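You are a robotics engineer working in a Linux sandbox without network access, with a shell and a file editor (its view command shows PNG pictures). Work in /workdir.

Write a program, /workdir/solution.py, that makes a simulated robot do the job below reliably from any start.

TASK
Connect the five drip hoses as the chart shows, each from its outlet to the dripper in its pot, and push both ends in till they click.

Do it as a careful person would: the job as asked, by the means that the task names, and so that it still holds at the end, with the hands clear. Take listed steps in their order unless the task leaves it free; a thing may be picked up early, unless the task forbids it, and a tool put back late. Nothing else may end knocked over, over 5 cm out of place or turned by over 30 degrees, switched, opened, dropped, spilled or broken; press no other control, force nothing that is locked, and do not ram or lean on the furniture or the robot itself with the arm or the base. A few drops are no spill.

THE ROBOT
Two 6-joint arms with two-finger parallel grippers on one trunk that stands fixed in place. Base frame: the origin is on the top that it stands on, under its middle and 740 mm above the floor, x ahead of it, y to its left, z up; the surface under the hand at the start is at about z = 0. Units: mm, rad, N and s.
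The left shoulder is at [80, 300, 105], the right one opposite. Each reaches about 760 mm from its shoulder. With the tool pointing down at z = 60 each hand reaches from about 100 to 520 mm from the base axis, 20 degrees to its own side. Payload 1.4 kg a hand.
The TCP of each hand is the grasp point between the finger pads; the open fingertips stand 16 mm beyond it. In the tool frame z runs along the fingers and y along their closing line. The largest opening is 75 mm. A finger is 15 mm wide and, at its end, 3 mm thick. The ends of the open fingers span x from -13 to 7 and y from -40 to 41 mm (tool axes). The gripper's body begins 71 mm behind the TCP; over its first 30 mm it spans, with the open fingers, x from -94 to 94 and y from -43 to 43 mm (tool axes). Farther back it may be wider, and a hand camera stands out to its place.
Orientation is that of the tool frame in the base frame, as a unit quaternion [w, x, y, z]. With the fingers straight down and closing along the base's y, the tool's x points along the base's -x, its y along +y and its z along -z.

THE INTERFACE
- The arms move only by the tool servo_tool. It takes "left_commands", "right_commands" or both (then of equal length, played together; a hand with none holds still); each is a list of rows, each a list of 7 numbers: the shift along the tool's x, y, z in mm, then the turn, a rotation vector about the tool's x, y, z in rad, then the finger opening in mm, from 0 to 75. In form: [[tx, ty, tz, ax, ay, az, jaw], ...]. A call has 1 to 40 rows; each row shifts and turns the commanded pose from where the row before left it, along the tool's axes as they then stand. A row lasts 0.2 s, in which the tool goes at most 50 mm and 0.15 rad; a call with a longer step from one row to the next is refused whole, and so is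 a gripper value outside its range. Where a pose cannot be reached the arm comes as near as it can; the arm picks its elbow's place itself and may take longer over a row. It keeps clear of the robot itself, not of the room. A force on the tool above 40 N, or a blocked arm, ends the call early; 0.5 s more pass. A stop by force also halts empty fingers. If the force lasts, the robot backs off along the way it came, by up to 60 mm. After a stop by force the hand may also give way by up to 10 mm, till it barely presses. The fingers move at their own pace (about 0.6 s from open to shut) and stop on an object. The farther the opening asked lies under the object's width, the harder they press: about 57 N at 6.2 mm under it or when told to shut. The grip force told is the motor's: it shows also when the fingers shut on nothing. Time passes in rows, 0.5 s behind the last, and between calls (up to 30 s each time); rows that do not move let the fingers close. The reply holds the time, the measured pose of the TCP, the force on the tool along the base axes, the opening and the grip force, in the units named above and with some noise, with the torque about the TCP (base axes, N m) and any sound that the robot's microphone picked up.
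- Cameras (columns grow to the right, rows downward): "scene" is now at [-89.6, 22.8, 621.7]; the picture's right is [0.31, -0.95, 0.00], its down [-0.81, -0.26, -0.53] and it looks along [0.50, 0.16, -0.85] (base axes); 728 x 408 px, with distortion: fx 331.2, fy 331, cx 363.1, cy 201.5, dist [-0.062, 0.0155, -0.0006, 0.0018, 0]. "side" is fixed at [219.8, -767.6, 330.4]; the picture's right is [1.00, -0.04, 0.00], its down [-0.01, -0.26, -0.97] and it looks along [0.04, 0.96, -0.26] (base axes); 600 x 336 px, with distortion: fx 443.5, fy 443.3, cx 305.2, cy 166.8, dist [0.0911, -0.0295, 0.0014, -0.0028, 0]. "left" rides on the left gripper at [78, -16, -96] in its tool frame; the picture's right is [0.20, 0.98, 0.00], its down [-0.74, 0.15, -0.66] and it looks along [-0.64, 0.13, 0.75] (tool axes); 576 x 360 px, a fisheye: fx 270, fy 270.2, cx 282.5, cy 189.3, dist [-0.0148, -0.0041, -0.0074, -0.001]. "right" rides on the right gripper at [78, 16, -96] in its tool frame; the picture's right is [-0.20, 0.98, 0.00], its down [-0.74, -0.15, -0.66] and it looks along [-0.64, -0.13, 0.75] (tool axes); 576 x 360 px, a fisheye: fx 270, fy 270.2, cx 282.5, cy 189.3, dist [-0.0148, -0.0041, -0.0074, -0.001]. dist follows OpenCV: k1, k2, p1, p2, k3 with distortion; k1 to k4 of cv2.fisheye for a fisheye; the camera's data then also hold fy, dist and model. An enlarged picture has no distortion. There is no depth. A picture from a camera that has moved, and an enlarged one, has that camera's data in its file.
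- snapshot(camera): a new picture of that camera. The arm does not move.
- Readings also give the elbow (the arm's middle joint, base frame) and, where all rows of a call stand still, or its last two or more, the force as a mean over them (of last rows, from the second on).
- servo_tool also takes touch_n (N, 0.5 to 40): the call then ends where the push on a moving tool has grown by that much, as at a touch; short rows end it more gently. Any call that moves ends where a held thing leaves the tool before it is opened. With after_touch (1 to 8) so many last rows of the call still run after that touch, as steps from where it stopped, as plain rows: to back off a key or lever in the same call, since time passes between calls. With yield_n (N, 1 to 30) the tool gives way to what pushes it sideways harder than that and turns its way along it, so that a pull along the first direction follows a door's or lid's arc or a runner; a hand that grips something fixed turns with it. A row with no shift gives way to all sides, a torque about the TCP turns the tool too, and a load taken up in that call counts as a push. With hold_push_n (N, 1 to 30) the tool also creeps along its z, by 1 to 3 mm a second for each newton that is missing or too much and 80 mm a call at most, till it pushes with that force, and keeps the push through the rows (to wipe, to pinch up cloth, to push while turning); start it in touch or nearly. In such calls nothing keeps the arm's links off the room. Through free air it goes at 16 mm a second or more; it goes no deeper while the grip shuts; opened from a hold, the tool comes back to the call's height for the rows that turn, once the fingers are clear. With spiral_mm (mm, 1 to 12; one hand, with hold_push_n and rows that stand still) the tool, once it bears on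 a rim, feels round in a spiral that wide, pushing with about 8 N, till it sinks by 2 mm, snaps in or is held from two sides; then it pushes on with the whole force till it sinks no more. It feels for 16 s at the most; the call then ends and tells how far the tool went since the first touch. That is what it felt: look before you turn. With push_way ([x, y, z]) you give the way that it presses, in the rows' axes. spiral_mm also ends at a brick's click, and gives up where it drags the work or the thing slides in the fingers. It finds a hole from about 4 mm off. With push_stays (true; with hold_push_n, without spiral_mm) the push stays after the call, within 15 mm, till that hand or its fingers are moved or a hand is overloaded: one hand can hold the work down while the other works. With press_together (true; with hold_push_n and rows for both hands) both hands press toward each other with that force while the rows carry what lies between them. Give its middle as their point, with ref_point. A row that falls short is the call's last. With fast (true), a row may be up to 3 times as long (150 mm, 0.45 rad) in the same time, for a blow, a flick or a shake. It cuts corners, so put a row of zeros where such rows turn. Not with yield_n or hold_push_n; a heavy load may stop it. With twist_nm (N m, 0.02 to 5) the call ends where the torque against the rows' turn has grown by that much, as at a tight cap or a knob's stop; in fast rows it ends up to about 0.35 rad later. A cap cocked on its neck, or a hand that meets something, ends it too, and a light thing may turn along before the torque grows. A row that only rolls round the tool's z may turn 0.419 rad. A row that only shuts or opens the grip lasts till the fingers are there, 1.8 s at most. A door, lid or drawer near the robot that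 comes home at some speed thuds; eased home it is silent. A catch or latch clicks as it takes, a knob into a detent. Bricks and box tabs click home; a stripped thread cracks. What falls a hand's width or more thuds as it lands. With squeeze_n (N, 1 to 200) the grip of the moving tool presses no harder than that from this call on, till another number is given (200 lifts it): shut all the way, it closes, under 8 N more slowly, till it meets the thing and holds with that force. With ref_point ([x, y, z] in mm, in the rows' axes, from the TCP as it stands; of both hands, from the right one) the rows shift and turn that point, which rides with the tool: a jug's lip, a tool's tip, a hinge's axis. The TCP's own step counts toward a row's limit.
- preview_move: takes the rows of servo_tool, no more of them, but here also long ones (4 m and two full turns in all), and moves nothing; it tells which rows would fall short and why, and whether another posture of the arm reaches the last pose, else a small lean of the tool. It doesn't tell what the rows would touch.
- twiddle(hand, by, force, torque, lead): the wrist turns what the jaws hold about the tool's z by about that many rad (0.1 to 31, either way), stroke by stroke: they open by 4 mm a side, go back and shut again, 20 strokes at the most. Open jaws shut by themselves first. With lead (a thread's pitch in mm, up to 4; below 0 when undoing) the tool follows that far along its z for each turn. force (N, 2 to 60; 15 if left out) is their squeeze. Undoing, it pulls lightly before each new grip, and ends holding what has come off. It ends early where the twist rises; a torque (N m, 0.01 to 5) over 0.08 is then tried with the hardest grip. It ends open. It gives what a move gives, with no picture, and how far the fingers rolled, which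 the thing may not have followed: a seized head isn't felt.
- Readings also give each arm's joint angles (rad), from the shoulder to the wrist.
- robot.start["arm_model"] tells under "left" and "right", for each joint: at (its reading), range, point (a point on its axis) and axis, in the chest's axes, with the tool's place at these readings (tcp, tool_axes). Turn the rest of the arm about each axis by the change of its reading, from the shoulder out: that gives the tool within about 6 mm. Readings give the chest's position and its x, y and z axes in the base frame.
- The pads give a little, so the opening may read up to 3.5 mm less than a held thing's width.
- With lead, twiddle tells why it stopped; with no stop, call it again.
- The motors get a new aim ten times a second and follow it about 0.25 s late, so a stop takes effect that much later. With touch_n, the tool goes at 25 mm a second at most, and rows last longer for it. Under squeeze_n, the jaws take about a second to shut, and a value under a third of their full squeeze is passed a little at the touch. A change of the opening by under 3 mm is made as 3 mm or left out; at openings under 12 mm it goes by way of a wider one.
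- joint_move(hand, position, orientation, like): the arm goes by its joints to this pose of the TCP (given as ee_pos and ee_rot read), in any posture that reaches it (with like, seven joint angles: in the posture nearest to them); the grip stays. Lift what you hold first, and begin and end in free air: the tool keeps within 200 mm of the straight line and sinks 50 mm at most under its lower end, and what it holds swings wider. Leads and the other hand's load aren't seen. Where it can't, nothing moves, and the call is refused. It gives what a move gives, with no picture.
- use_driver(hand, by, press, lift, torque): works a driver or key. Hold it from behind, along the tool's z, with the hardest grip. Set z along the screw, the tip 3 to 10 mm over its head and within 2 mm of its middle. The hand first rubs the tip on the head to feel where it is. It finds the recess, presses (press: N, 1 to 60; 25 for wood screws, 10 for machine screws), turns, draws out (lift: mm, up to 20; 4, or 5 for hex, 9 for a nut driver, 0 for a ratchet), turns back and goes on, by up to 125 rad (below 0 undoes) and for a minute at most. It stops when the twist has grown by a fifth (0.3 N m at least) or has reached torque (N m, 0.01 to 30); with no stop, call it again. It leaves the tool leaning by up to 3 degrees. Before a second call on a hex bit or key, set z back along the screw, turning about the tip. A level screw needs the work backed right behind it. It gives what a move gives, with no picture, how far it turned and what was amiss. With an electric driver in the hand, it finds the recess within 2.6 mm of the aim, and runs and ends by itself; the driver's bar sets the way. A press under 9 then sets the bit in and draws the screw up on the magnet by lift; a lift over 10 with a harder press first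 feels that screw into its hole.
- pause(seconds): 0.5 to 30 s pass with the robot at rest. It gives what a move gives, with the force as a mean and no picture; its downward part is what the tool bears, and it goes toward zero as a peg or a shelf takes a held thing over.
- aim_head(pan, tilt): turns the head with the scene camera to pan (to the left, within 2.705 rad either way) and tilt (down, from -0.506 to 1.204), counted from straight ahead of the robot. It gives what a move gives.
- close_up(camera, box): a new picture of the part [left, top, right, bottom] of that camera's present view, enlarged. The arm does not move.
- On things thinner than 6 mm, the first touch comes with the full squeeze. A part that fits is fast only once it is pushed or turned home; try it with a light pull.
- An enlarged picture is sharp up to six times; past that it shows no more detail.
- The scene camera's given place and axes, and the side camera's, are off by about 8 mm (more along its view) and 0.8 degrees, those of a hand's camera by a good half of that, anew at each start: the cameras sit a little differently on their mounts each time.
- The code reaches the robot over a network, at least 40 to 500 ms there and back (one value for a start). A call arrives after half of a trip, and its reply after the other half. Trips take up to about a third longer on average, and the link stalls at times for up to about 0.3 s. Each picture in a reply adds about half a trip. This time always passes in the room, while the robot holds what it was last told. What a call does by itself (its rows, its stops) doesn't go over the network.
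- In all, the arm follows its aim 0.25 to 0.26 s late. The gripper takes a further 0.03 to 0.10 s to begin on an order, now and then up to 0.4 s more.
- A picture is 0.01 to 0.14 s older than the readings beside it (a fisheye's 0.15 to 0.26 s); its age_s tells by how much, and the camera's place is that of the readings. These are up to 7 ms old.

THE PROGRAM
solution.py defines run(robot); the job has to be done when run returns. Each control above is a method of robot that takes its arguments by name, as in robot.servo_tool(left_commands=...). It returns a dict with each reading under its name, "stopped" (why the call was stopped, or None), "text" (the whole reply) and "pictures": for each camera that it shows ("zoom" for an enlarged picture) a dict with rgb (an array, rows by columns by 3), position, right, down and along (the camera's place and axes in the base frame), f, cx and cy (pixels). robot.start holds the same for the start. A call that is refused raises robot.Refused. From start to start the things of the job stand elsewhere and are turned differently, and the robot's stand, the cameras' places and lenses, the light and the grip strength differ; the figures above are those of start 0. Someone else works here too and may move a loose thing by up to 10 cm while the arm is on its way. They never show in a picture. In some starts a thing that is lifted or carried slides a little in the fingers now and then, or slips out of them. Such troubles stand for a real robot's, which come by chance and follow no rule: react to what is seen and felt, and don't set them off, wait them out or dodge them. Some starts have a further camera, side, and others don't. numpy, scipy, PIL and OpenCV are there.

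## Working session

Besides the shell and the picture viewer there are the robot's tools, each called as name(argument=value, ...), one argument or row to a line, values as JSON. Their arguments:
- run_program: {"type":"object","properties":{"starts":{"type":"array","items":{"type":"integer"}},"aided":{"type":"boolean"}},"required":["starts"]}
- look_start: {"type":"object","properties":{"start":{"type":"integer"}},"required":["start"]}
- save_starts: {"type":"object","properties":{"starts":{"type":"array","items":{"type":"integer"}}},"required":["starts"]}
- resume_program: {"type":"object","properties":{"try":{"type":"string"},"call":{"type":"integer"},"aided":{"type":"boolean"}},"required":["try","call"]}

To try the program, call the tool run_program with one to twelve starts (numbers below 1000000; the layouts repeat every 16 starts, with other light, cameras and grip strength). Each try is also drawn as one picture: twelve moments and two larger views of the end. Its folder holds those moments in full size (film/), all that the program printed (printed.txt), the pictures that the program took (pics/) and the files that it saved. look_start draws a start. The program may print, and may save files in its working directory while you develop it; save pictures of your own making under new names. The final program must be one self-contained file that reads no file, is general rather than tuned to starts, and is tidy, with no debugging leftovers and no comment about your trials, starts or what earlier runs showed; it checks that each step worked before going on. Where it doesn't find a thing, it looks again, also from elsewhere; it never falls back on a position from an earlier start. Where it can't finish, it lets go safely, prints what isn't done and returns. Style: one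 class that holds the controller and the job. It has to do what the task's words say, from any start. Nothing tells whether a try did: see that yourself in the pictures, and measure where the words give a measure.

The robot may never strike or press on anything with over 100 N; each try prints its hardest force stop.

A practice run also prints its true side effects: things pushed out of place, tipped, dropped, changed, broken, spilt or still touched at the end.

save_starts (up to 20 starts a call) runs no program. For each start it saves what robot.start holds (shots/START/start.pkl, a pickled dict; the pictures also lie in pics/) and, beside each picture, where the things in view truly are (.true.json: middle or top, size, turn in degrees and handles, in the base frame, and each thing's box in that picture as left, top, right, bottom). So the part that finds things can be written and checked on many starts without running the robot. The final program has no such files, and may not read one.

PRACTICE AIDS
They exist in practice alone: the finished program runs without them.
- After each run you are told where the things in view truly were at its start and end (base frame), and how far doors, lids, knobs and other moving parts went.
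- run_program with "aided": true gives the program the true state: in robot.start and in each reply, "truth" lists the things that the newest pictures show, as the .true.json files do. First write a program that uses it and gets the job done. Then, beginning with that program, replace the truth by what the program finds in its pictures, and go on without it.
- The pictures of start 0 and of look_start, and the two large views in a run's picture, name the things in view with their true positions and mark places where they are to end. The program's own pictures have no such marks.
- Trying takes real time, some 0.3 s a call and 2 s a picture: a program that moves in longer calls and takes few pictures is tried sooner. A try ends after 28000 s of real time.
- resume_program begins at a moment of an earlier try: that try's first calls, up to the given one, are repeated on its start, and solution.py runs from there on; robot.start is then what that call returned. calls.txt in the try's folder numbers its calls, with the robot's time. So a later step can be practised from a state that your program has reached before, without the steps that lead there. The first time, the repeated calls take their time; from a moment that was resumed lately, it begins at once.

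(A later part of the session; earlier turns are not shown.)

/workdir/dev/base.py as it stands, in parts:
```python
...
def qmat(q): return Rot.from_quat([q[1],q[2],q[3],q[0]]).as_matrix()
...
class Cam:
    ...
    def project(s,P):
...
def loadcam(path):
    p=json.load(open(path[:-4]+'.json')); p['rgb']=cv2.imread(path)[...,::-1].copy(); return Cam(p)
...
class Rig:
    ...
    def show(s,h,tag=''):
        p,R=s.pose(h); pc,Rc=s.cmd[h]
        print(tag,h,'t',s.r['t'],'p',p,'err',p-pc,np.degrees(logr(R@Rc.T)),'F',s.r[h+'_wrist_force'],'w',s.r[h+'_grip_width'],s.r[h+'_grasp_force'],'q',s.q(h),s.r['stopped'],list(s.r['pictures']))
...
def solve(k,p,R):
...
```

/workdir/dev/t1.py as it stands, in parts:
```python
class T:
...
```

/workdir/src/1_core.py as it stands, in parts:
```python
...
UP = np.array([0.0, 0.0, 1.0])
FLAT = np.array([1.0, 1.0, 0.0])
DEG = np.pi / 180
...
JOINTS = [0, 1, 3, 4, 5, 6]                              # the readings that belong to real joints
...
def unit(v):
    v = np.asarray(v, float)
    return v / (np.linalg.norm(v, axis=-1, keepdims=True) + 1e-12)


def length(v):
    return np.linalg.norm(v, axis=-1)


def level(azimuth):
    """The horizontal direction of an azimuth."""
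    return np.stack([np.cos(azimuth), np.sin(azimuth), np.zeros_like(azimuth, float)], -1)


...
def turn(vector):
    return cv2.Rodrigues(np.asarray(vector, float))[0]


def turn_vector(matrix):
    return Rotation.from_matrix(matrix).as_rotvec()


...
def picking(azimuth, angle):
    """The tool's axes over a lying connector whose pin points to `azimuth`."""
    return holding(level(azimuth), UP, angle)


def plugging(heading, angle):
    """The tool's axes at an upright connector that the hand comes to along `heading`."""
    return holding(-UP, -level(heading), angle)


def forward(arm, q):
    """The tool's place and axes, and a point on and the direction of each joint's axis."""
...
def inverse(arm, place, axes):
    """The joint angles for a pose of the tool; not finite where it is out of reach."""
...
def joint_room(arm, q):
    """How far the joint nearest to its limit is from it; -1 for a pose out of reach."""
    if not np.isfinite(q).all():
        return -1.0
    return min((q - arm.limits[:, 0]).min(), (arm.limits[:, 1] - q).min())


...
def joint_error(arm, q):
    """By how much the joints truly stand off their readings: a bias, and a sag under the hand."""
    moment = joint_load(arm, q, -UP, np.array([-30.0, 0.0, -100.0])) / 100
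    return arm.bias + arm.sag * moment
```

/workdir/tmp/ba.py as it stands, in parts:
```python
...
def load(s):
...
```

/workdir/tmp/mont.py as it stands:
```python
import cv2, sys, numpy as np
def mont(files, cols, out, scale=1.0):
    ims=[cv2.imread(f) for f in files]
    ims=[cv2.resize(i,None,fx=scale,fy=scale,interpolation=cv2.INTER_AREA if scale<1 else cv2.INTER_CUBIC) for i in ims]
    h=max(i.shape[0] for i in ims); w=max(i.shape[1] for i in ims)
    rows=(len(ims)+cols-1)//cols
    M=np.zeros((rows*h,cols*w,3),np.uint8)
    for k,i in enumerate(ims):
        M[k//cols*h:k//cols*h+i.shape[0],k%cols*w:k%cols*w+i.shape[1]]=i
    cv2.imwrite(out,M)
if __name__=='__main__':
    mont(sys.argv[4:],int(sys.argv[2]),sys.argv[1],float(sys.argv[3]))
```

View /workdir/tmp/a.png

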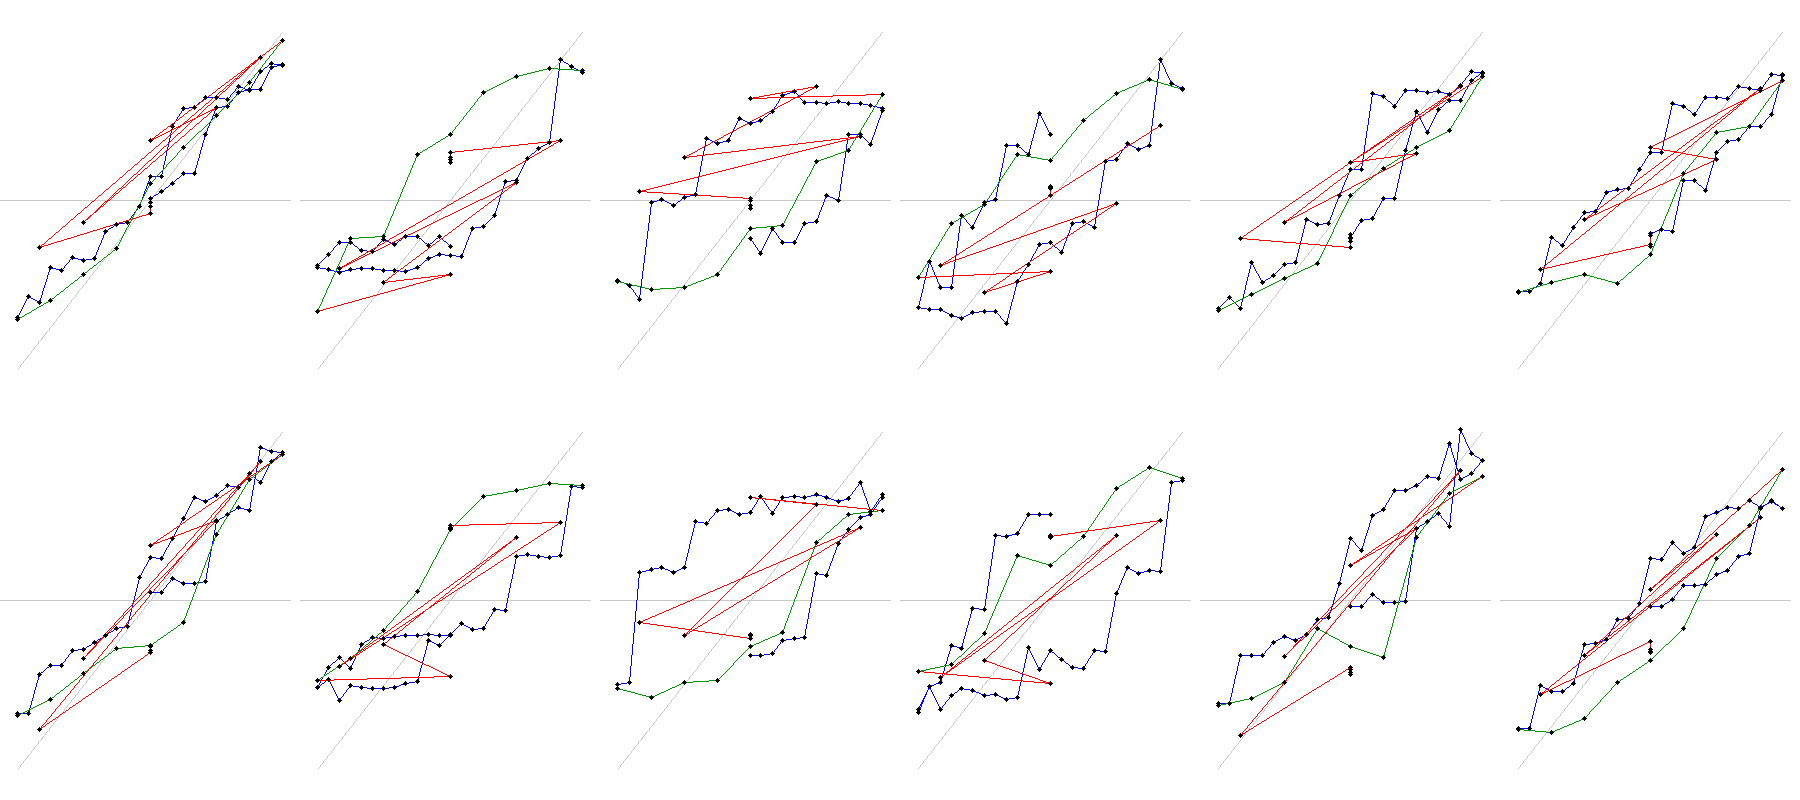

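```bash
cd /workdir
cat > tmp/design.py <<'EOF'
import sys,pickle; sys.path[:0]=['/workdir','/workdir/dev']
exec(open('/workdir/src/1_core.py').read())
import base
np.set_printoptions(precision=2,suppress=True,linewidth=150)
d=pickle.load(open('/workdir/shots/0/start.pkl','rb')); m=d['arm_model']['left']
arm=Bag(side=1,base=np.add(m['point'][0],d['chest position']),limits=np.array(m['range'])[JOINTS],bias=np.zeros(6),sag=np.zeros(6))
cam=base.Cam(d['pictures']['left']); p0=np.array(d['left_ee_pos']); R0=base.qmat(d['left_ee_rot']); ct=R0.T@(cam.pos-p0); cR=R0.T@cam.R
def marks(M,dy): return np.array([M+[-20,100-50*i,18] for i in range(5)]+[M+[190+17*i,dy,136+40*i] for i in range(5)])
def view(q,x,L):
    arm.bias=x[:6]; arm.sag=x[6:12]; p,R=forward(arm,q+joint_error(arm,q))[:2]; cam.pos=p+R@(ct+x[12:15]); cam.R=R@cR@turn(x[15:18]); return cam.project(L+x[18:].reshape(-1,3))
def pose(M,c):
    back,aside,z,head,tilt,spin=c
    R=plugging(head*DEG,tilt*DEG)@turn(spin*DEG*UP); return M+[-back,aside,z],R
HAND=np.array([[0,0,16],[100,0,-125],[100,0,-95],[-100,43,-44],[-100,-43,-44],[-165,0,-130],[0,43,-71],[0,-43,-71]])
Ms=[np.array([x,y,0.]) for x,y in((335,70),(335,-70),(450,70),(450,-70),(390,0))]
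rng=np.random.default_rng(0); C=[]
sig=np.r_[[.03]*6,[1e-4,.004,.004,.01,.01,1e-4],[.7]*3,[.01]*3,np.tile([30,30,1.],5),[30.]*15]
def jac(q,L):
    x=np.zeros(48); u=view(q,x,L); ok=(u[:,0]>45)&(u[:,0]<530)&(u[:,1]>22)&(u[:,1]<300)&~((u[:,1]>120)&(np.abs(u[:,0]-280)<40+(u[:,1]-120)*.55))
    ok[:5]&=unit(cam.pos-L[:5])@unit([-.8,0,.6])>.45
    J=np.stack([(view(q,np.eye(48)[i]*sig[i]*1e-3,L)-u)/1e-3 for i in range(48)],-1); return J[ok].reshape(-1,48)/.8,ok
while len(C)<500:
    c=(rng.integers(3,22)*10,rng.integers(-8,24)*10,rng.integers(10,21)*10,rng.integers(-18,18)*10,rng.integers(-3,7)*10,0)
    good=True
    for M in Ms:
        p,R=pose(M,c); q=inverse(arm,p,R); H=p+HAND@R.T
        if not joint_room(arm,q)>.12 or H[:,2].min()<85 or (H[H[:,2]<200][:,0]>M[0]-10).any(): good=False;break
        u=view(q,np.zeros(48),marks(M,-90))[:5]
        if ((u[:,0]>45)&(u[:,0]<530)&(u[:,1]>22)&(u[:,1]<300)&~((u[:,1]>120)&(np.abs(u[:,0]-280)<40+(u[:,1]-120)*.55))).sum()<3: good=False;break
    if good: C.append((c,[jac(inverse(arm,*pose(M,c)),marks(M,dy)) for M,dy in((Ms[4],-90),(Ms[4],90))]))
W=[]
for p,R in [(Ms[4]+[0,0,70],plugging(-.5,62*DEG)),(Ms[4]+[75,0,120],plugging(0,62*DEG)),(Ms[4]+[20,260,120],plugging(0,62*DEG)),(np.array([250,250,20.]),picking(1.57,62*DEG)),(np.array([130,200,20.]),picking(1.57,62*DEG)),(np.array([330,120,20.]),picking(1.57,62*DEG))]:
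    q=inverse(arm,p,R)
    def f(x):
        arm.bias=x[:6]; arm.sag=x[6:12]; a,A=forward(arm,q+joint_error(arm,q))[:2]; return np.r_[a,turn_vector(A@R.T)/DEG*1.5]
    W.append(np.stack([(f(np.eye(48)[i]*sig[i]*1e-3)-f(np.zeros(48)))/1e-3 for i in range(48)],-1))
W=np.vstack(W); I=[np.eye(48),np.eye(48)]
for k in range(10):
    sc=[sum(np.trace(W@np.linalg.solve(A+J.T@J,W.T)) for A,(J,_) in zip(I,Js)) for c,Js in C]; c,Js=C.pop(int(np.argmin(sc)))
    I=[A+J.T@J for A,(J,_) in zip(I,Js)]; print(tuple(map(int,c[:5])),Js[0][1].astype(int),Js[1][1].astype(int),inverse(arm,*pose(Ms[4],c)),np.sqrt(np.diag(W@np.linalg.solve(I[0],W.T)).reshape(-1,6).mean(0)))
EOF
python3 tmp/design.py
```

```text
(130, 50, 150, -70, 50) [1 1 1 1 1 1 1 1 1 1] [1 1 1 1 1 1 1 1 1 0] [ 0.76 -0.38  2.23  0.48  1.22 -0.31] [5.3  6.38 7.22 2.3  1.99 2.32]
(160, -70, 130, -50, 20) [1 1 1 1 1 1 0 0 0 0] [1 1 1 1 1 1 1 0 0 0] [1.15 0.37 1.36 1.07 1.66 0.26] [4.16 5.27 2.79 1.38 1.49 1.79]
(180, -10, 170, -50, 60) [1 1 1 1 1 1 1 1 1 1] [1 1 1 1 1 1 1 1 1 1] [ 1.25 -0.42  2.29  0.25  1.9   0.2 ] [3.41 4.87 2.19 0.78 0.98 1.5 ]
(120, 90, 110, 20, 50) [1 1 1 1 1 1 1 1 1 1] [1 1 1 1 1 1 1 0 0 0] [ 1.12 -0.02  2.01  1.04  2.44  1.42] [3.17 4.59 1.73 0.57 0.56 1.34]
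(60, -70, 110, 10, 50) [1 1 1 1 1 0 0 0 0 0] [1 1 1 1 1 0 0 0 0 0] [1.15 0.52 1.34 1.   2.41 1.2 ] [3.06 4.46 1.21 0.51 0.45 1.33]
(60, 230, 160, 0, 20) [1 1 1 1 0 1 1 1 1 0] [1 1 1 1 0 1 1 0 0 0] [ 0.27 -0.12  1.79  1.13  1.66  0.25] [3.   4.38 1.02 0.42 0.36 1.31]
(110, 120, 140, -90, 60) [1 1 1 0 0 1 1 1 1 1] [1 1 1 0 0 0 0 1 0 0] [ 0.26 -0.28  2.21  0.8   0.58 -1.09] [2.93 4.32 0.97 0.4  0.34 1.3 ]
(80, 0, 130, -40, 60) [1 1 1 1 1 0 0 0 0 0] [1 1 1 1 1 1 1 1 1 1] [ 0.96 -0.2   2.31 -0.    1.79  0.13] [2.92 4.31 0.88 0.38 0.32 1.3 ]
(120, 100, 130, -140, -10) [1 1 1 1 1 0 0 0 0 0] [1 1 1 1 1 0 0 0 1 1] [ 1.01  0.08  1.76  1.32  1.74 -1.43] [2.91 4.3  0.84 0.38 0.3  1.3 ]
(200, -30, 130, -20, 60) [1 1 1 1 1 0 0 0 0 0] [1 1 1 1 1 1 1 1 0 0] [ 1.52 -0.07  2.11  0.51  2.49  0.87] [2.9  4.29 0.8  0.36 0.29 1.3 ]
```

```bash
cd /workdir && cat > tmp/col.py <<'EOF'
import sys; sys.path.insert(0,'/workdir/tmp')
from feat import *
for s in range(16):
    out=[]
    for c in ('scene','left','right'):
        im=loadcam(f'shots/{s}/pics/000_{c}.png').rgb.astype(np.float32); g=cv2.GaussianBlur(im,(0,0),1.2); v=g.min(-1)
        w=g[v>=np.percentile(v,98)].mean(0); lap=im-cv2.medianBlur(im,3)
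        out.append('%s %s n%.1f'%(c[0],w.astype(int),np.abs(lap).mean()))
    print(s,*out)
EOF
python3 tmp/col.py; python3 tmp/mont.py tmp/a.png 2 1.25 runs/015_start{1,2,19}/pics/{009_scene,011_zoom}.png
```

```text
0 s [252 218 201] n1.7 l [228 229 217] n1.3 r [205 207 199] n1.0
1 s [211 224 237] n2.0 l [168 165 158] n0.7 r [179 175 167] n0.7
2 s [211 207 206] n1.7 l [197 199 194] n0.9 r [220 221 217] n0.7
3 s [197 195 191] n1.5 l [187 191 188] n0.4 r [207 208 200] n1.2
4 s [187 186 185] n1.6 l [171 169 160] n0.9 r [217 205 187] n1.3
5 s [244 243 235] n1.3 l [237 225 206] n0.6 r [237 226 213] n1.1
6 s [228 220 216] n2.0 l [203 198 187] n1.6 r [180 175 161] n0.7
7 s [249 247 244] n2.5 l [252 237 215] n0.6 r [222 214 195] n0.7
8 s [205 203 203] n1.0 l [231 226 216] n0.8 r [209 209 203] n1.2
9 s [241 237 234] n1.7 l [252 248 239] n1.1 r [192 185 176] n1.4
10 s [233 235 235] n1.1 l [197 197 193] n1.7 r [203 192 181] n1.2
11 s [226 217 214] n2.1 l [162 155 153] n0.8 r [180 177 170] n1.0
12 s [224 218 217] n1.4 l [203 193 184] n1.1 r [190 186 181] n0.7
13 s [196 205 204] n1.2 l [203 200 191] n1.3 r [181 181 170] n1.1
14 s [218 213 210] n1.0 l [191 182 175] n1.3 r [205 197 183] n1.5
15 s [230 227 225] n2.2 l [195 190 184] n1.3 r [233 226 213] n1.2
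```

View /workdir/tmp/a.png

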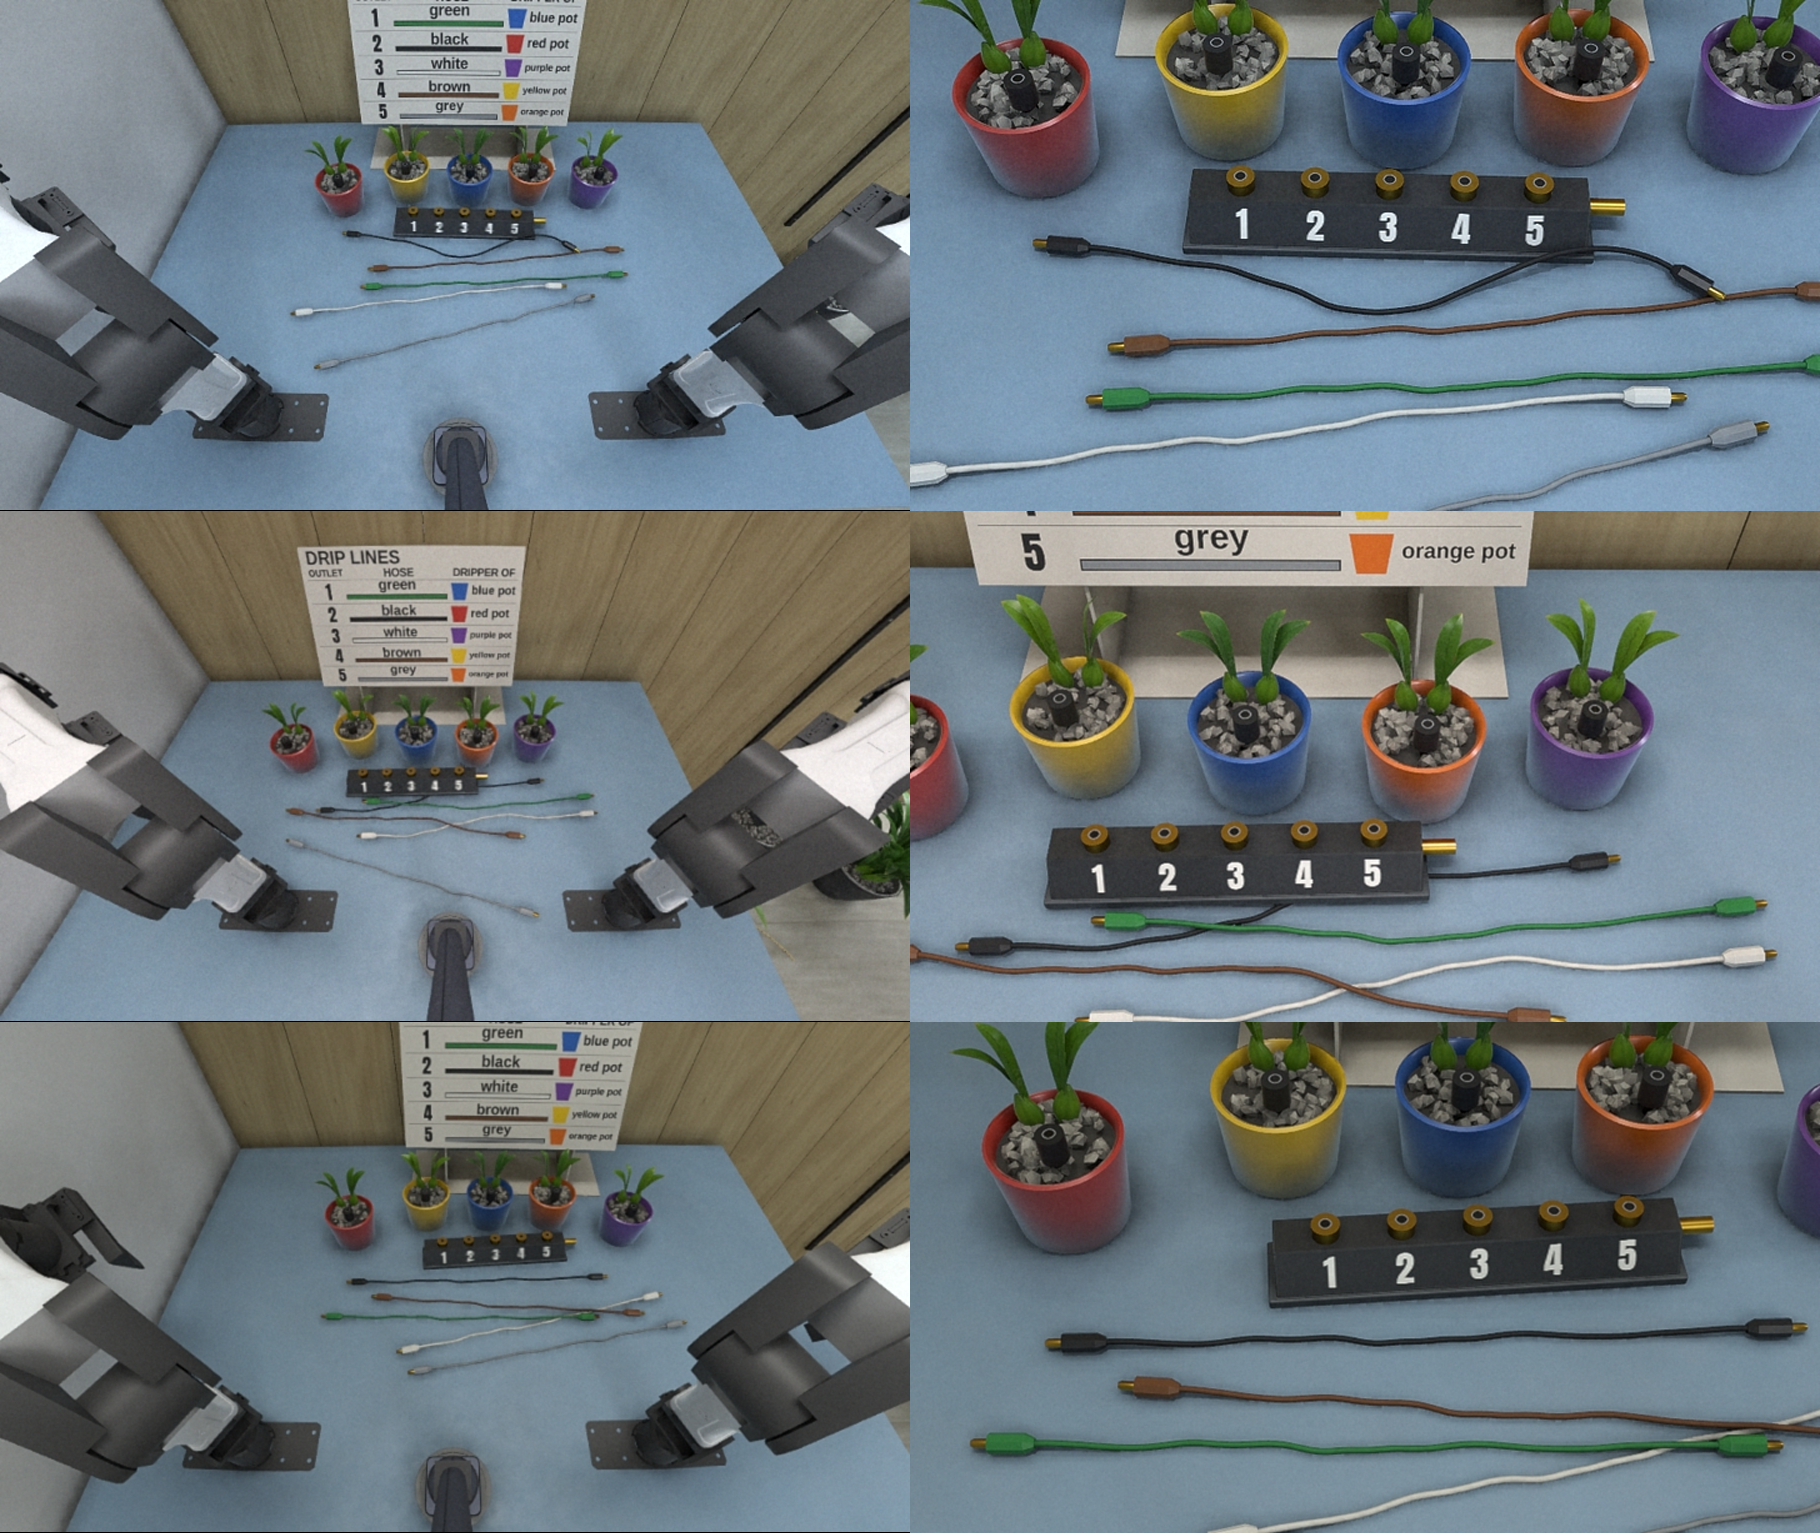

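```bash
cd /workdir
cat > src/2_vision.py <<'EOF'
# The things of the job.
POT_HUES = {"red": 356, "orange": 22, "yellow": 45, "blue": 215, "purple": 275}
CHART_BARS = {"green": (0.22, 0.56, 0.32), "black": (0.22, 0.22, 0.24), "white": (1.0, 1.0, 1.0),
              "brown": (0.55, 0.37, 0.28), "grey": (0.68, 0.69, 0.74)}         # as parts of white
PITCH, DIGIT_Z, DIGIT_AHEAD = 50.0, 18.0, 21.5       # digits stand on the slope before the outlets
OUTLET_Z, DRIPPER_Z, RIM_Z, PLANT_Z = 44.0, 95.0, 78.0, 150.0
POT_RADIUS, SOCKET_RADIUS, RING_RADIUS = 46.0, 9.5, 3.9


def view_of(picture):
    """A picture with its camera's data, as the functions below take it."""
    u, _, vt = np.linalg.svd(np.column_stack([picture[k] for k in ("right", "down", "along")]))
    return Bag(rgb=np.asarray(picture["rgb"], np.float32), axes=u @ vt,
               place=np.array(picture["position"], float),
               focal=np.array([picture["f"], picture.get("fy", picture["f"])]),
               centre=np.array([picture["cx"], picture["cy"]]),
               dist=picture.get("dist"), fisheye=picture.get("model") == "fisheye")


def placed(view, place, axes):
    return Bag(**{**vars(view), "place": place, "axes": axes})


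def through_lens(view, xy):
    """Where the lens puts what an ideal camera of its kind would show at xy."""
    if view.dist is None:
        return xy
    x, y, k = xy[..., 0], xy[..., 1], view.dist
    r2 = x * x + y * y
    if view.fisheye:
        r2 = np.minimum(r2, 1.7)
        return xy * (1 + r2 * (k[0] + r2 * (k[1] + r2 * (k[2] + r2 * k[3]))))[..., None]
    gain = 1 + r2 * (k[0] + r2 * (k[1] + r2 * k[4]))
    return np.stack([x * gain + 2 * k[2] * x * y + k[3] * (r2 + 2 * x * x),
                     y * gain + 2 * k[3] * x * y + k[2] * (r2 + 2 * y * y)], -1)


def project(view, points):
    seen = (np.asarray(points, float) - view.place) @ view.axes
    if view.fisheye:
        xy = unit(seen[..., :2]) * np.arctan2(length(seen[..., :2]), seen[..., 2])[..., None]
    else:
        xy = seen[..., :2] / np.maximum(seen[..., 2:], 1.0)
    return through_lens(view, xy) * view.focal + view.centre


def on_level(view, pixels, z):
    """The points at height z that these pixels show."""
    bent = (np.asarray(pixels, float) - view.centre) / view.focal
    xy = bent.copy()
    for _ in range(10):
        xy += bent - through_lens(view, xy)
    off = length(xy)[..., None]
    rays = np.concatenate([unit(xy) * np.sin(off), np.cos(off)] if view.fisheye
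                          else [xy, np.ones_like(off)], -1) @ view.axes.T
    return view.place + rays * ((z - view.place[2]) / rays[..., 2])[..., None]


def sample(image, pixels):
    """The image at these pixels, which come as rows by columns by 2; zero outside of it."""
    return cv2.remap(image, np.asarray(pixels, np.float32), None, cv2.INTER_LINEAR)


def blur(image, sigma):
    return cv2.GaussianBlur(image, (0, 0), sigma)


def disc(diameter):
    return cv2.getStructuringElement(cv2.MORPH_ELLIPSE, (int(diameter) | 1,) * 2)


def grid_round(middle, half, step):
    """Points of the level plane through `middle`: x grows with the row, y with the column."""
    half = np.broadcast_to(half, 2)
    x, y = (np.arange(-h, h + step / 2, step) for h in half)
    return middle + np.stack(np.meshgrid(x, y, [0.0], indexing="ij"), -1)[:, :, 0]


def peak_of(scores):
    return np.unravel_index(np.argmax(scores), scores.shape)


def white_of(rgb):
    soft = blur(rgb, 1.2)
    pale = soft.min(-1)
    return soft[pale >= np.percentile(pale, 98)].mean(0)


def pot_colour_masks(rgb, white):
    """For each pot colour, the pixels that have it."""
    hue, saturation, value = cv2.split(cv2.cvtColor(blur(rgb, 0.7) / white, cv2.COLOR_RGB2HSV))
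    off = np.abs((hue[..., None] - list(POT_HUES.values()) + 180) % 360 - 180)
    vivid = (saturation > 0.4) & (value > 0.3) & (off.min(-1) < 22)
    least = {"blue": 0.55, "yellow": 0.6, "orange": 0.6}
    return {name: vivid & (off.argmin(-1) == i) & (saturation > least.get(name, 0))
            for i, name in enumerate(POT_HUES)}


def blobs(mask, least, widest):
    """Each blob's window in the picture, its mask there, and the mask of a band round it."""
    count, labels, stats, _ = cv2.connectedComponentsWithStats(mask.astype(np.uint8))
    for i, (left, top, width, height, area) in enumerate(stats[1:], 1):
        inside = min(left, top, mask.shape[1] - left - width, mask.shape[0] - top - height) > 4
        if inside and area >= least and max(width, height) <= widest:
            window = np.s_[top - 5:top + height + 5, left - 5:left + width + 5]
            blob = (labels[window] == i).astype(np.uint8)
            yield window, blob > 0, cv2.dilate(blob, disc(9)) > cv2.dilate(blob, disc(5))


def middle_of(window, weights):
    rows, columns = np.mgrid[window]
    return np.array([(weights * columns).sum(), (weights * rows).sum()]) / weights.sum()


def digit_spots(view):
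    """The middles of white marks on black, as the manifold's digits are."""
    pale = blur(view.rgb, 0.6).min(-1)
    ground = cv2.morphologyEx(pale, cv2.MORPH_OPEN, disc(21))
    spots = []
    for window, blob, band in blobs((pale > 1.7 * ground + 15) & (ground < 100), 10, 70):
        bright, dark = np.percentile(pale[window][blob], 80), np.percentile(pale[window][band], 90)
        if bright > 100 and dark < 0.55 * bright:
            near = cv2.dilate(blob.astype(np.uint8), disc(5))
            spots.append(middle_of(window, near * np.maximum(pale[window] - dark, 0)))
    return np.reshape(spots, (-1, 2))


def icon_spots(view):
    """The middle of each pot icon of the chart that is in full view, by its colour."""
    white = white_of(view.rgb)
    pale = (view.rgb / white).min(-1)
    spots = {}
    for name, mask in pot_colour_masks(view.rgb, white).items():
        mask = cv2.morphologyEx(mask.astype(np.uint8), cv2.MORPH_OPEN, disc(5))
        found = [(blob.sum(), *middle_of(window, blob)) for window, blob, band in blobs(mask, 40, 90)
                 if np.percentile(pale[window][band], 15) > 0.65 and blob.mean() > 0.2]
        if found:
            spots[name] = np.array(max(found)[1:])
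    return spots


def read_chart(view):
    """The hose and the pot colour of each line of the chart from the top down, or None."""
    icons = icon_spots(view)
    if len(icons) < len(POT_HUES):
        return None
    pots = sorted(icons, key=lambda name: icons[name][1])
    pitches = np.gradient([icons[name][1] for name in pots])
    misfit = []
    for name, pitch in zip(pots, pitches):
        window = np.stack(np.meshgrid(np.linspace(-1.4, -0.9, 9), np.linspace(0, 0.45, 24)), -1)
        strip = sample(view.rgb, icons[name] + pitch * window).mean(1)
        paper = np.percentile(strip, 85, axis=0)
        bar = min((np.median(strip[i:i + 9], 0) for i in range(16)), key=np.sum) / paper
        misfit.append(length(bar - np.array(list(CHART_BARS.values()))))
    order = min(itertools.permutations(range(len(pots))),
                key=lambda order: np.array(misfit)[range(len(pots)), order].sum())
    if max(row[i] for row, i in zip(misfit, order)) > 0.35:
        return None
    return [(list(CHART_BARS)[i], pot) for i, pot in zip(order, pots)]


def digit_row(view):
    """The places of the manifold's five digits from left to right, or None."""
    spots = on_level(view, digit_spots(view), DIGIT_Z)
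    rows = []
    for first, last in itertools.permutations(spots, 2):
        if first[1] > last[1] and abs(length(last - first) - 4 * PITCH) < 14:
            gaps = length(np.linspace(first, last, 5)[:, None] - spots)
            if gaps.min(1).max() < 5:
                rows.append((gaps.min(1).sum(), spots[gaps.argmin(1)]))
    return min(rows, key=lambda row: row[0])[1] if rows else None


def match_digits(expected, spots, gate):
    """Pairs of digit number and pixel: within `gate`, or without one by the whole row's pattern."""
    if not len(spots):
        return []
    offsets = spots[None] - expected[:, None]
    if gate is None:
        gate = 0.35 * length(np.diff(expected, axis=0)).min()
        shift = min(offsets[2], key=lambda shift: length(offsets - shift).min(1).max())
        offsets = offsets - shift
        if length(offsets).min(1).max() > gate:
            return []
    return [(i, spots[gaps.argmin()]) for i, gaps in enumerate(length(offsets)) if gaps.min() <= gate]


def finger_tips(view, expected, behind):
    """The pixels of the two dark fingertips, which point from `behind` to about `expected`."""
    grey = blur(view.rgb.max(-1), 1.0)
    dark = (grey < 0.62 * np.percentile(grey, 70)).astype(np.uint8)
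    _, labels = cv2.connectedComponents(cv2.morphologyEx(dark, cv2.MORPH_OPEN, disc(5)))
    tips = []
    for tip, root in zip(expected, behind):
        pixels = np.argwhere(labels)[:, ::-1]
        if not len(pixels):
            return None
        column, row = pixels[length(pixels - root).argmin()]
        pixels = np.argwhere(labels == labels[row, column])[:, ::-1]
        pixels = pixels[length(pixels - tip) < 1.5 * length(tip - root)]
        ahead = pixels @ unit(tip - root)
        tips.append(pixels[ahead > ahead.max() - 3].mean(0))
    return np.array(tips)


def find_pot(views, white, name, middle, half):
    """The middle of that pot's rim and how much of the rim is seen, in a region of the table."""
    step = 2.0
    grid = grid_round(middle * FLAT + RIM_Z * UP, half, step)
    masks = [sample(pot_colour_masks(view.rgb, white)[name].astype(np.float32), project(view, grid))
             for view in views]
    radius = length(grid_round(np.zeros(3), POT_RADIUS + 8, step))
    rim, soil = np.abs(radius - POT_RADIUS + 2.5) < 2, radius < POT_RADIUS - 20
    scores = cv2.filter2D(np.max(masks, 0), -1, rim / rim.sum() - soil / soil.sum())
    return grid[peak_of(scores)], scores.max()


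def find_ring(view, guess, half):
    """The best place near `guess`, at its height, for a socket's white ring, and its score to 1."""
    step = 0.4
    grid = grid_round(guess, half + 8, step)
    pale = blur(sample(np.log(view.rgb.min(-1) + 20), project(view, grid)), 0.8)
    size = pale.shape[::-1]

    def at(offset):
        return cv2.warpAffine(pale, np.float32([[1, 0, -offset[1] / step], [0, 1, -offset[0] / step]]),
                              size, borderMode=cv2.BORDER_REPLICATE)

    scores = 0
    for out in level(np.arange(16) * np.pi / 8):
        ridge = at(out * RING_RADIUS) - np.maximum(at(out * 1.6), at(out * 6.6))
        scores = scores + np.clip(ridge / 0.25, -1, 1) / 16
    scores[length(grid - guess) > half] = -1
    return grid[peak_of(scores)], scores.max()


EOF
cat > tmp/lib.py <<'EOF'
import glob,json,pickle,sys,time
for f in sorted(glob.glob('/workdir/src/*.py')): exec(compile(open(f).read(),f,'exec'))
np.set_printoptions(precision=2,suppress=True,linewidth=170)
def lv(path):
    p=json.load(open(path[:-4]+'.json')); p['rgb']=cv2.imread(path)[...,::-1]; return view_of(p)
def bgr(v): return np.clip(getattr(v,'rgb',v),0,255).astype(np.uint8)[...,::-1].copy()
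def mark(im,p,c=(0,0,255),s=9):
    for u in np.reshape(p,(-1,2)): cv2.drawMarker(im,tuple(int(round(x)) for x in u),c,0,s)
def sheet(ims,cols,out='/workdir/tmp/a.png',scale=1):
    h=max(i.shape[0] for i in ims); w=max(i.shape[1] for i in ims); M=np.zeros((-(-len(ims)//cols)*h,cols*w,3),np.uint8)
    for k,i in enumerate(ims): M[k//cols*h:,k%cols*w:][:i.shape[0],:i.shape[1]]=i
    cv2.imwrite(out,cv2.resize(M,None,fx=scale,fy=scale,interpolation=cv2.INTER_AREA if scale<1 else cv2.INTER_LINEAR))
EOF
cat > tmp/t.py <<'EOF'
exec(open('/workdir/tmp/lib.py').read())
for s in (0,1,2,19):
    d=f'runs/015_start{s}/pics/'; v=lv(d+'009_scene.png'); Z=[lv(d+f'01{i}_zoom.png') for i in range(3)]; w=white_of(v.rgb)
    print(s,read_chart(v),digit_row(v) is not None); D=digit_row(Z[1]); print(D[[0,4]].ravel(),length(np.diff(D,axis=0)))
    u=unit(D[4]-D[0]); back=np.cross(UP,u)
    for i in range(5):
        p,sc=find_ring(Z[1],D.mean(0)+u*50*(i-2)+back*21.5+UP*26,12); print('  out',((p-D[i])@np.array([u,back]).T),round(sc,2),end='')
    print()
    for n in POT_HUES:
        t=time.time(); p,sc=find_pot(Z,w,n,np.array([450,0,0.]),(220,480)); r=max((find_ring(z,p+UP*17,38) for z in Z),key=lambda x:x[1]); print('  ',n,p,round(sc,2),r[0]-p,round(r[1],2),round(time.time()-t,2))
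EOF
python3 tmp/t.py
```

```text
0 [('green', 'blue'), ('black', 'red'), ('white', 'purple'), ('brown', 'yellow'), ('grey', 'orange')] True
[355.1  171.57  18.   350.12 -25.59  18.  ] [49.03 49.47 49.51 49.22]
  out [-0.59 18.82] 1.0  out [-0.41 19.37] 1.0  out [ 0.5  19.74] 1.0  out [ 0.99 20.02] 1.0  out [ 1.76 19.61] 1.0
   red [390. 330.  78.] 0.85 [-12.8   5.2  17. ] 1.0 0.25
   orange [458. -56.  78.] 0.78 [-10.8  -0.4  17. ] 1.0 0.24
   yellow [452. 192.  78.] 0.81 [-11.2   3.2  17. ] 1.0 0.23
   blue [462.  78.  78.] 0.7 [-9.6  2.8 17. ] 1.0 0.24
   purple [ 406. -190.   78.] 0.68 [-8.   7.2 17. ] 1.0 0.24
1 [('green', 'blue'), ('black', 'red'), ('white', 'purple'), ('brown', 'yellow'), ('grey', 'orange')] True
[ 417.     78.3    18.    410.24 -121.45   18.  ] [49.82 50.23 50.08 49.75]
  out [-1.17 19.06] 1.0  out [-0.19 20.24] 1.0  out [-0.01 19.79] 1.0  out [ 0.72 19.69] 1.0  out [ 0.97 19.13] 1.0
   red [488. 228.  78.] 0.82 [-11.2  -3.2  17. ] 1.0 0.24
   orange [ 514. -156.   78.] 0.69 [-8.4 -3.2 17. ] 1.0 0.24
   yellow [522.  94.  78.] 0.8 [-10.4   1.2  17. ] 1.0 0.24
   blue [510. -32.  78.] 0.8 [-7.6 -1.6 17. ] 1.0 0.24
   purple [ 508. -284.   78.] 0.68 [-10.4  -7.2  17. ] 1.0 0.25
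2 None True
[294.68 187.73  18.   299.44  -8.95  18.  ] [49.   49.44 49.32 48.98]
  out [-0.45 19.69] 1.0  out [ 0.15 20.08] 1.0  out [ 0.31 20.07] 1.0  out [ 0.59 19.88] 1.0  out [ 2.02 20.11] 1.0
   red [372. 342.  78.] 0.82 [-13.2   3.6  17. ] 1.0 0.23
   orange [386. -46.  78.] 0.61 [-12.   -1.6  17. ] 1.0 0.23
   yellow [410. 212.  78.] 0.77 [-12.4   4.   17. ] 1.0 0.23
   blue [394.  80.  78.] 0.67 [-11.6   1.6  17. ] 1.0 0.23
   purple [ 398. -170.   78.] 0.51 [-10.   2.  17.] 1.0 0.23
19 None True
[ 395.92   19.14   18.    410.39 -178.07   18.  ] [49.06 49.68 49.57 49.43]
  out [-1.8  18.78] 1.0  out [-0.86 19.37] 1.0  out [-0.55 19.32] 1.0  out [-0.12 19.44] 1.0  out [ 0.46 18.78] 1.0
   red [456. 198.  78.] 0.84 [-11.2  -2.   17. ] 1.0 0.23
   orange [ 508. -192.   78.] 0.73 [-9.2 -3.2 17. ] 1.0 0.23
   yellow [506.  54.  78.] 0.8 [-10.8   1.6  17. ] 1.0 0.23
   blue [506. -70.  78.] 0.71 [-9.2 -0.4 17. ] 1.0 0.22
   purple [ 466. -332.   78.] 0.61 [-10.   -0.8  17. ] 1.0 0.22
```

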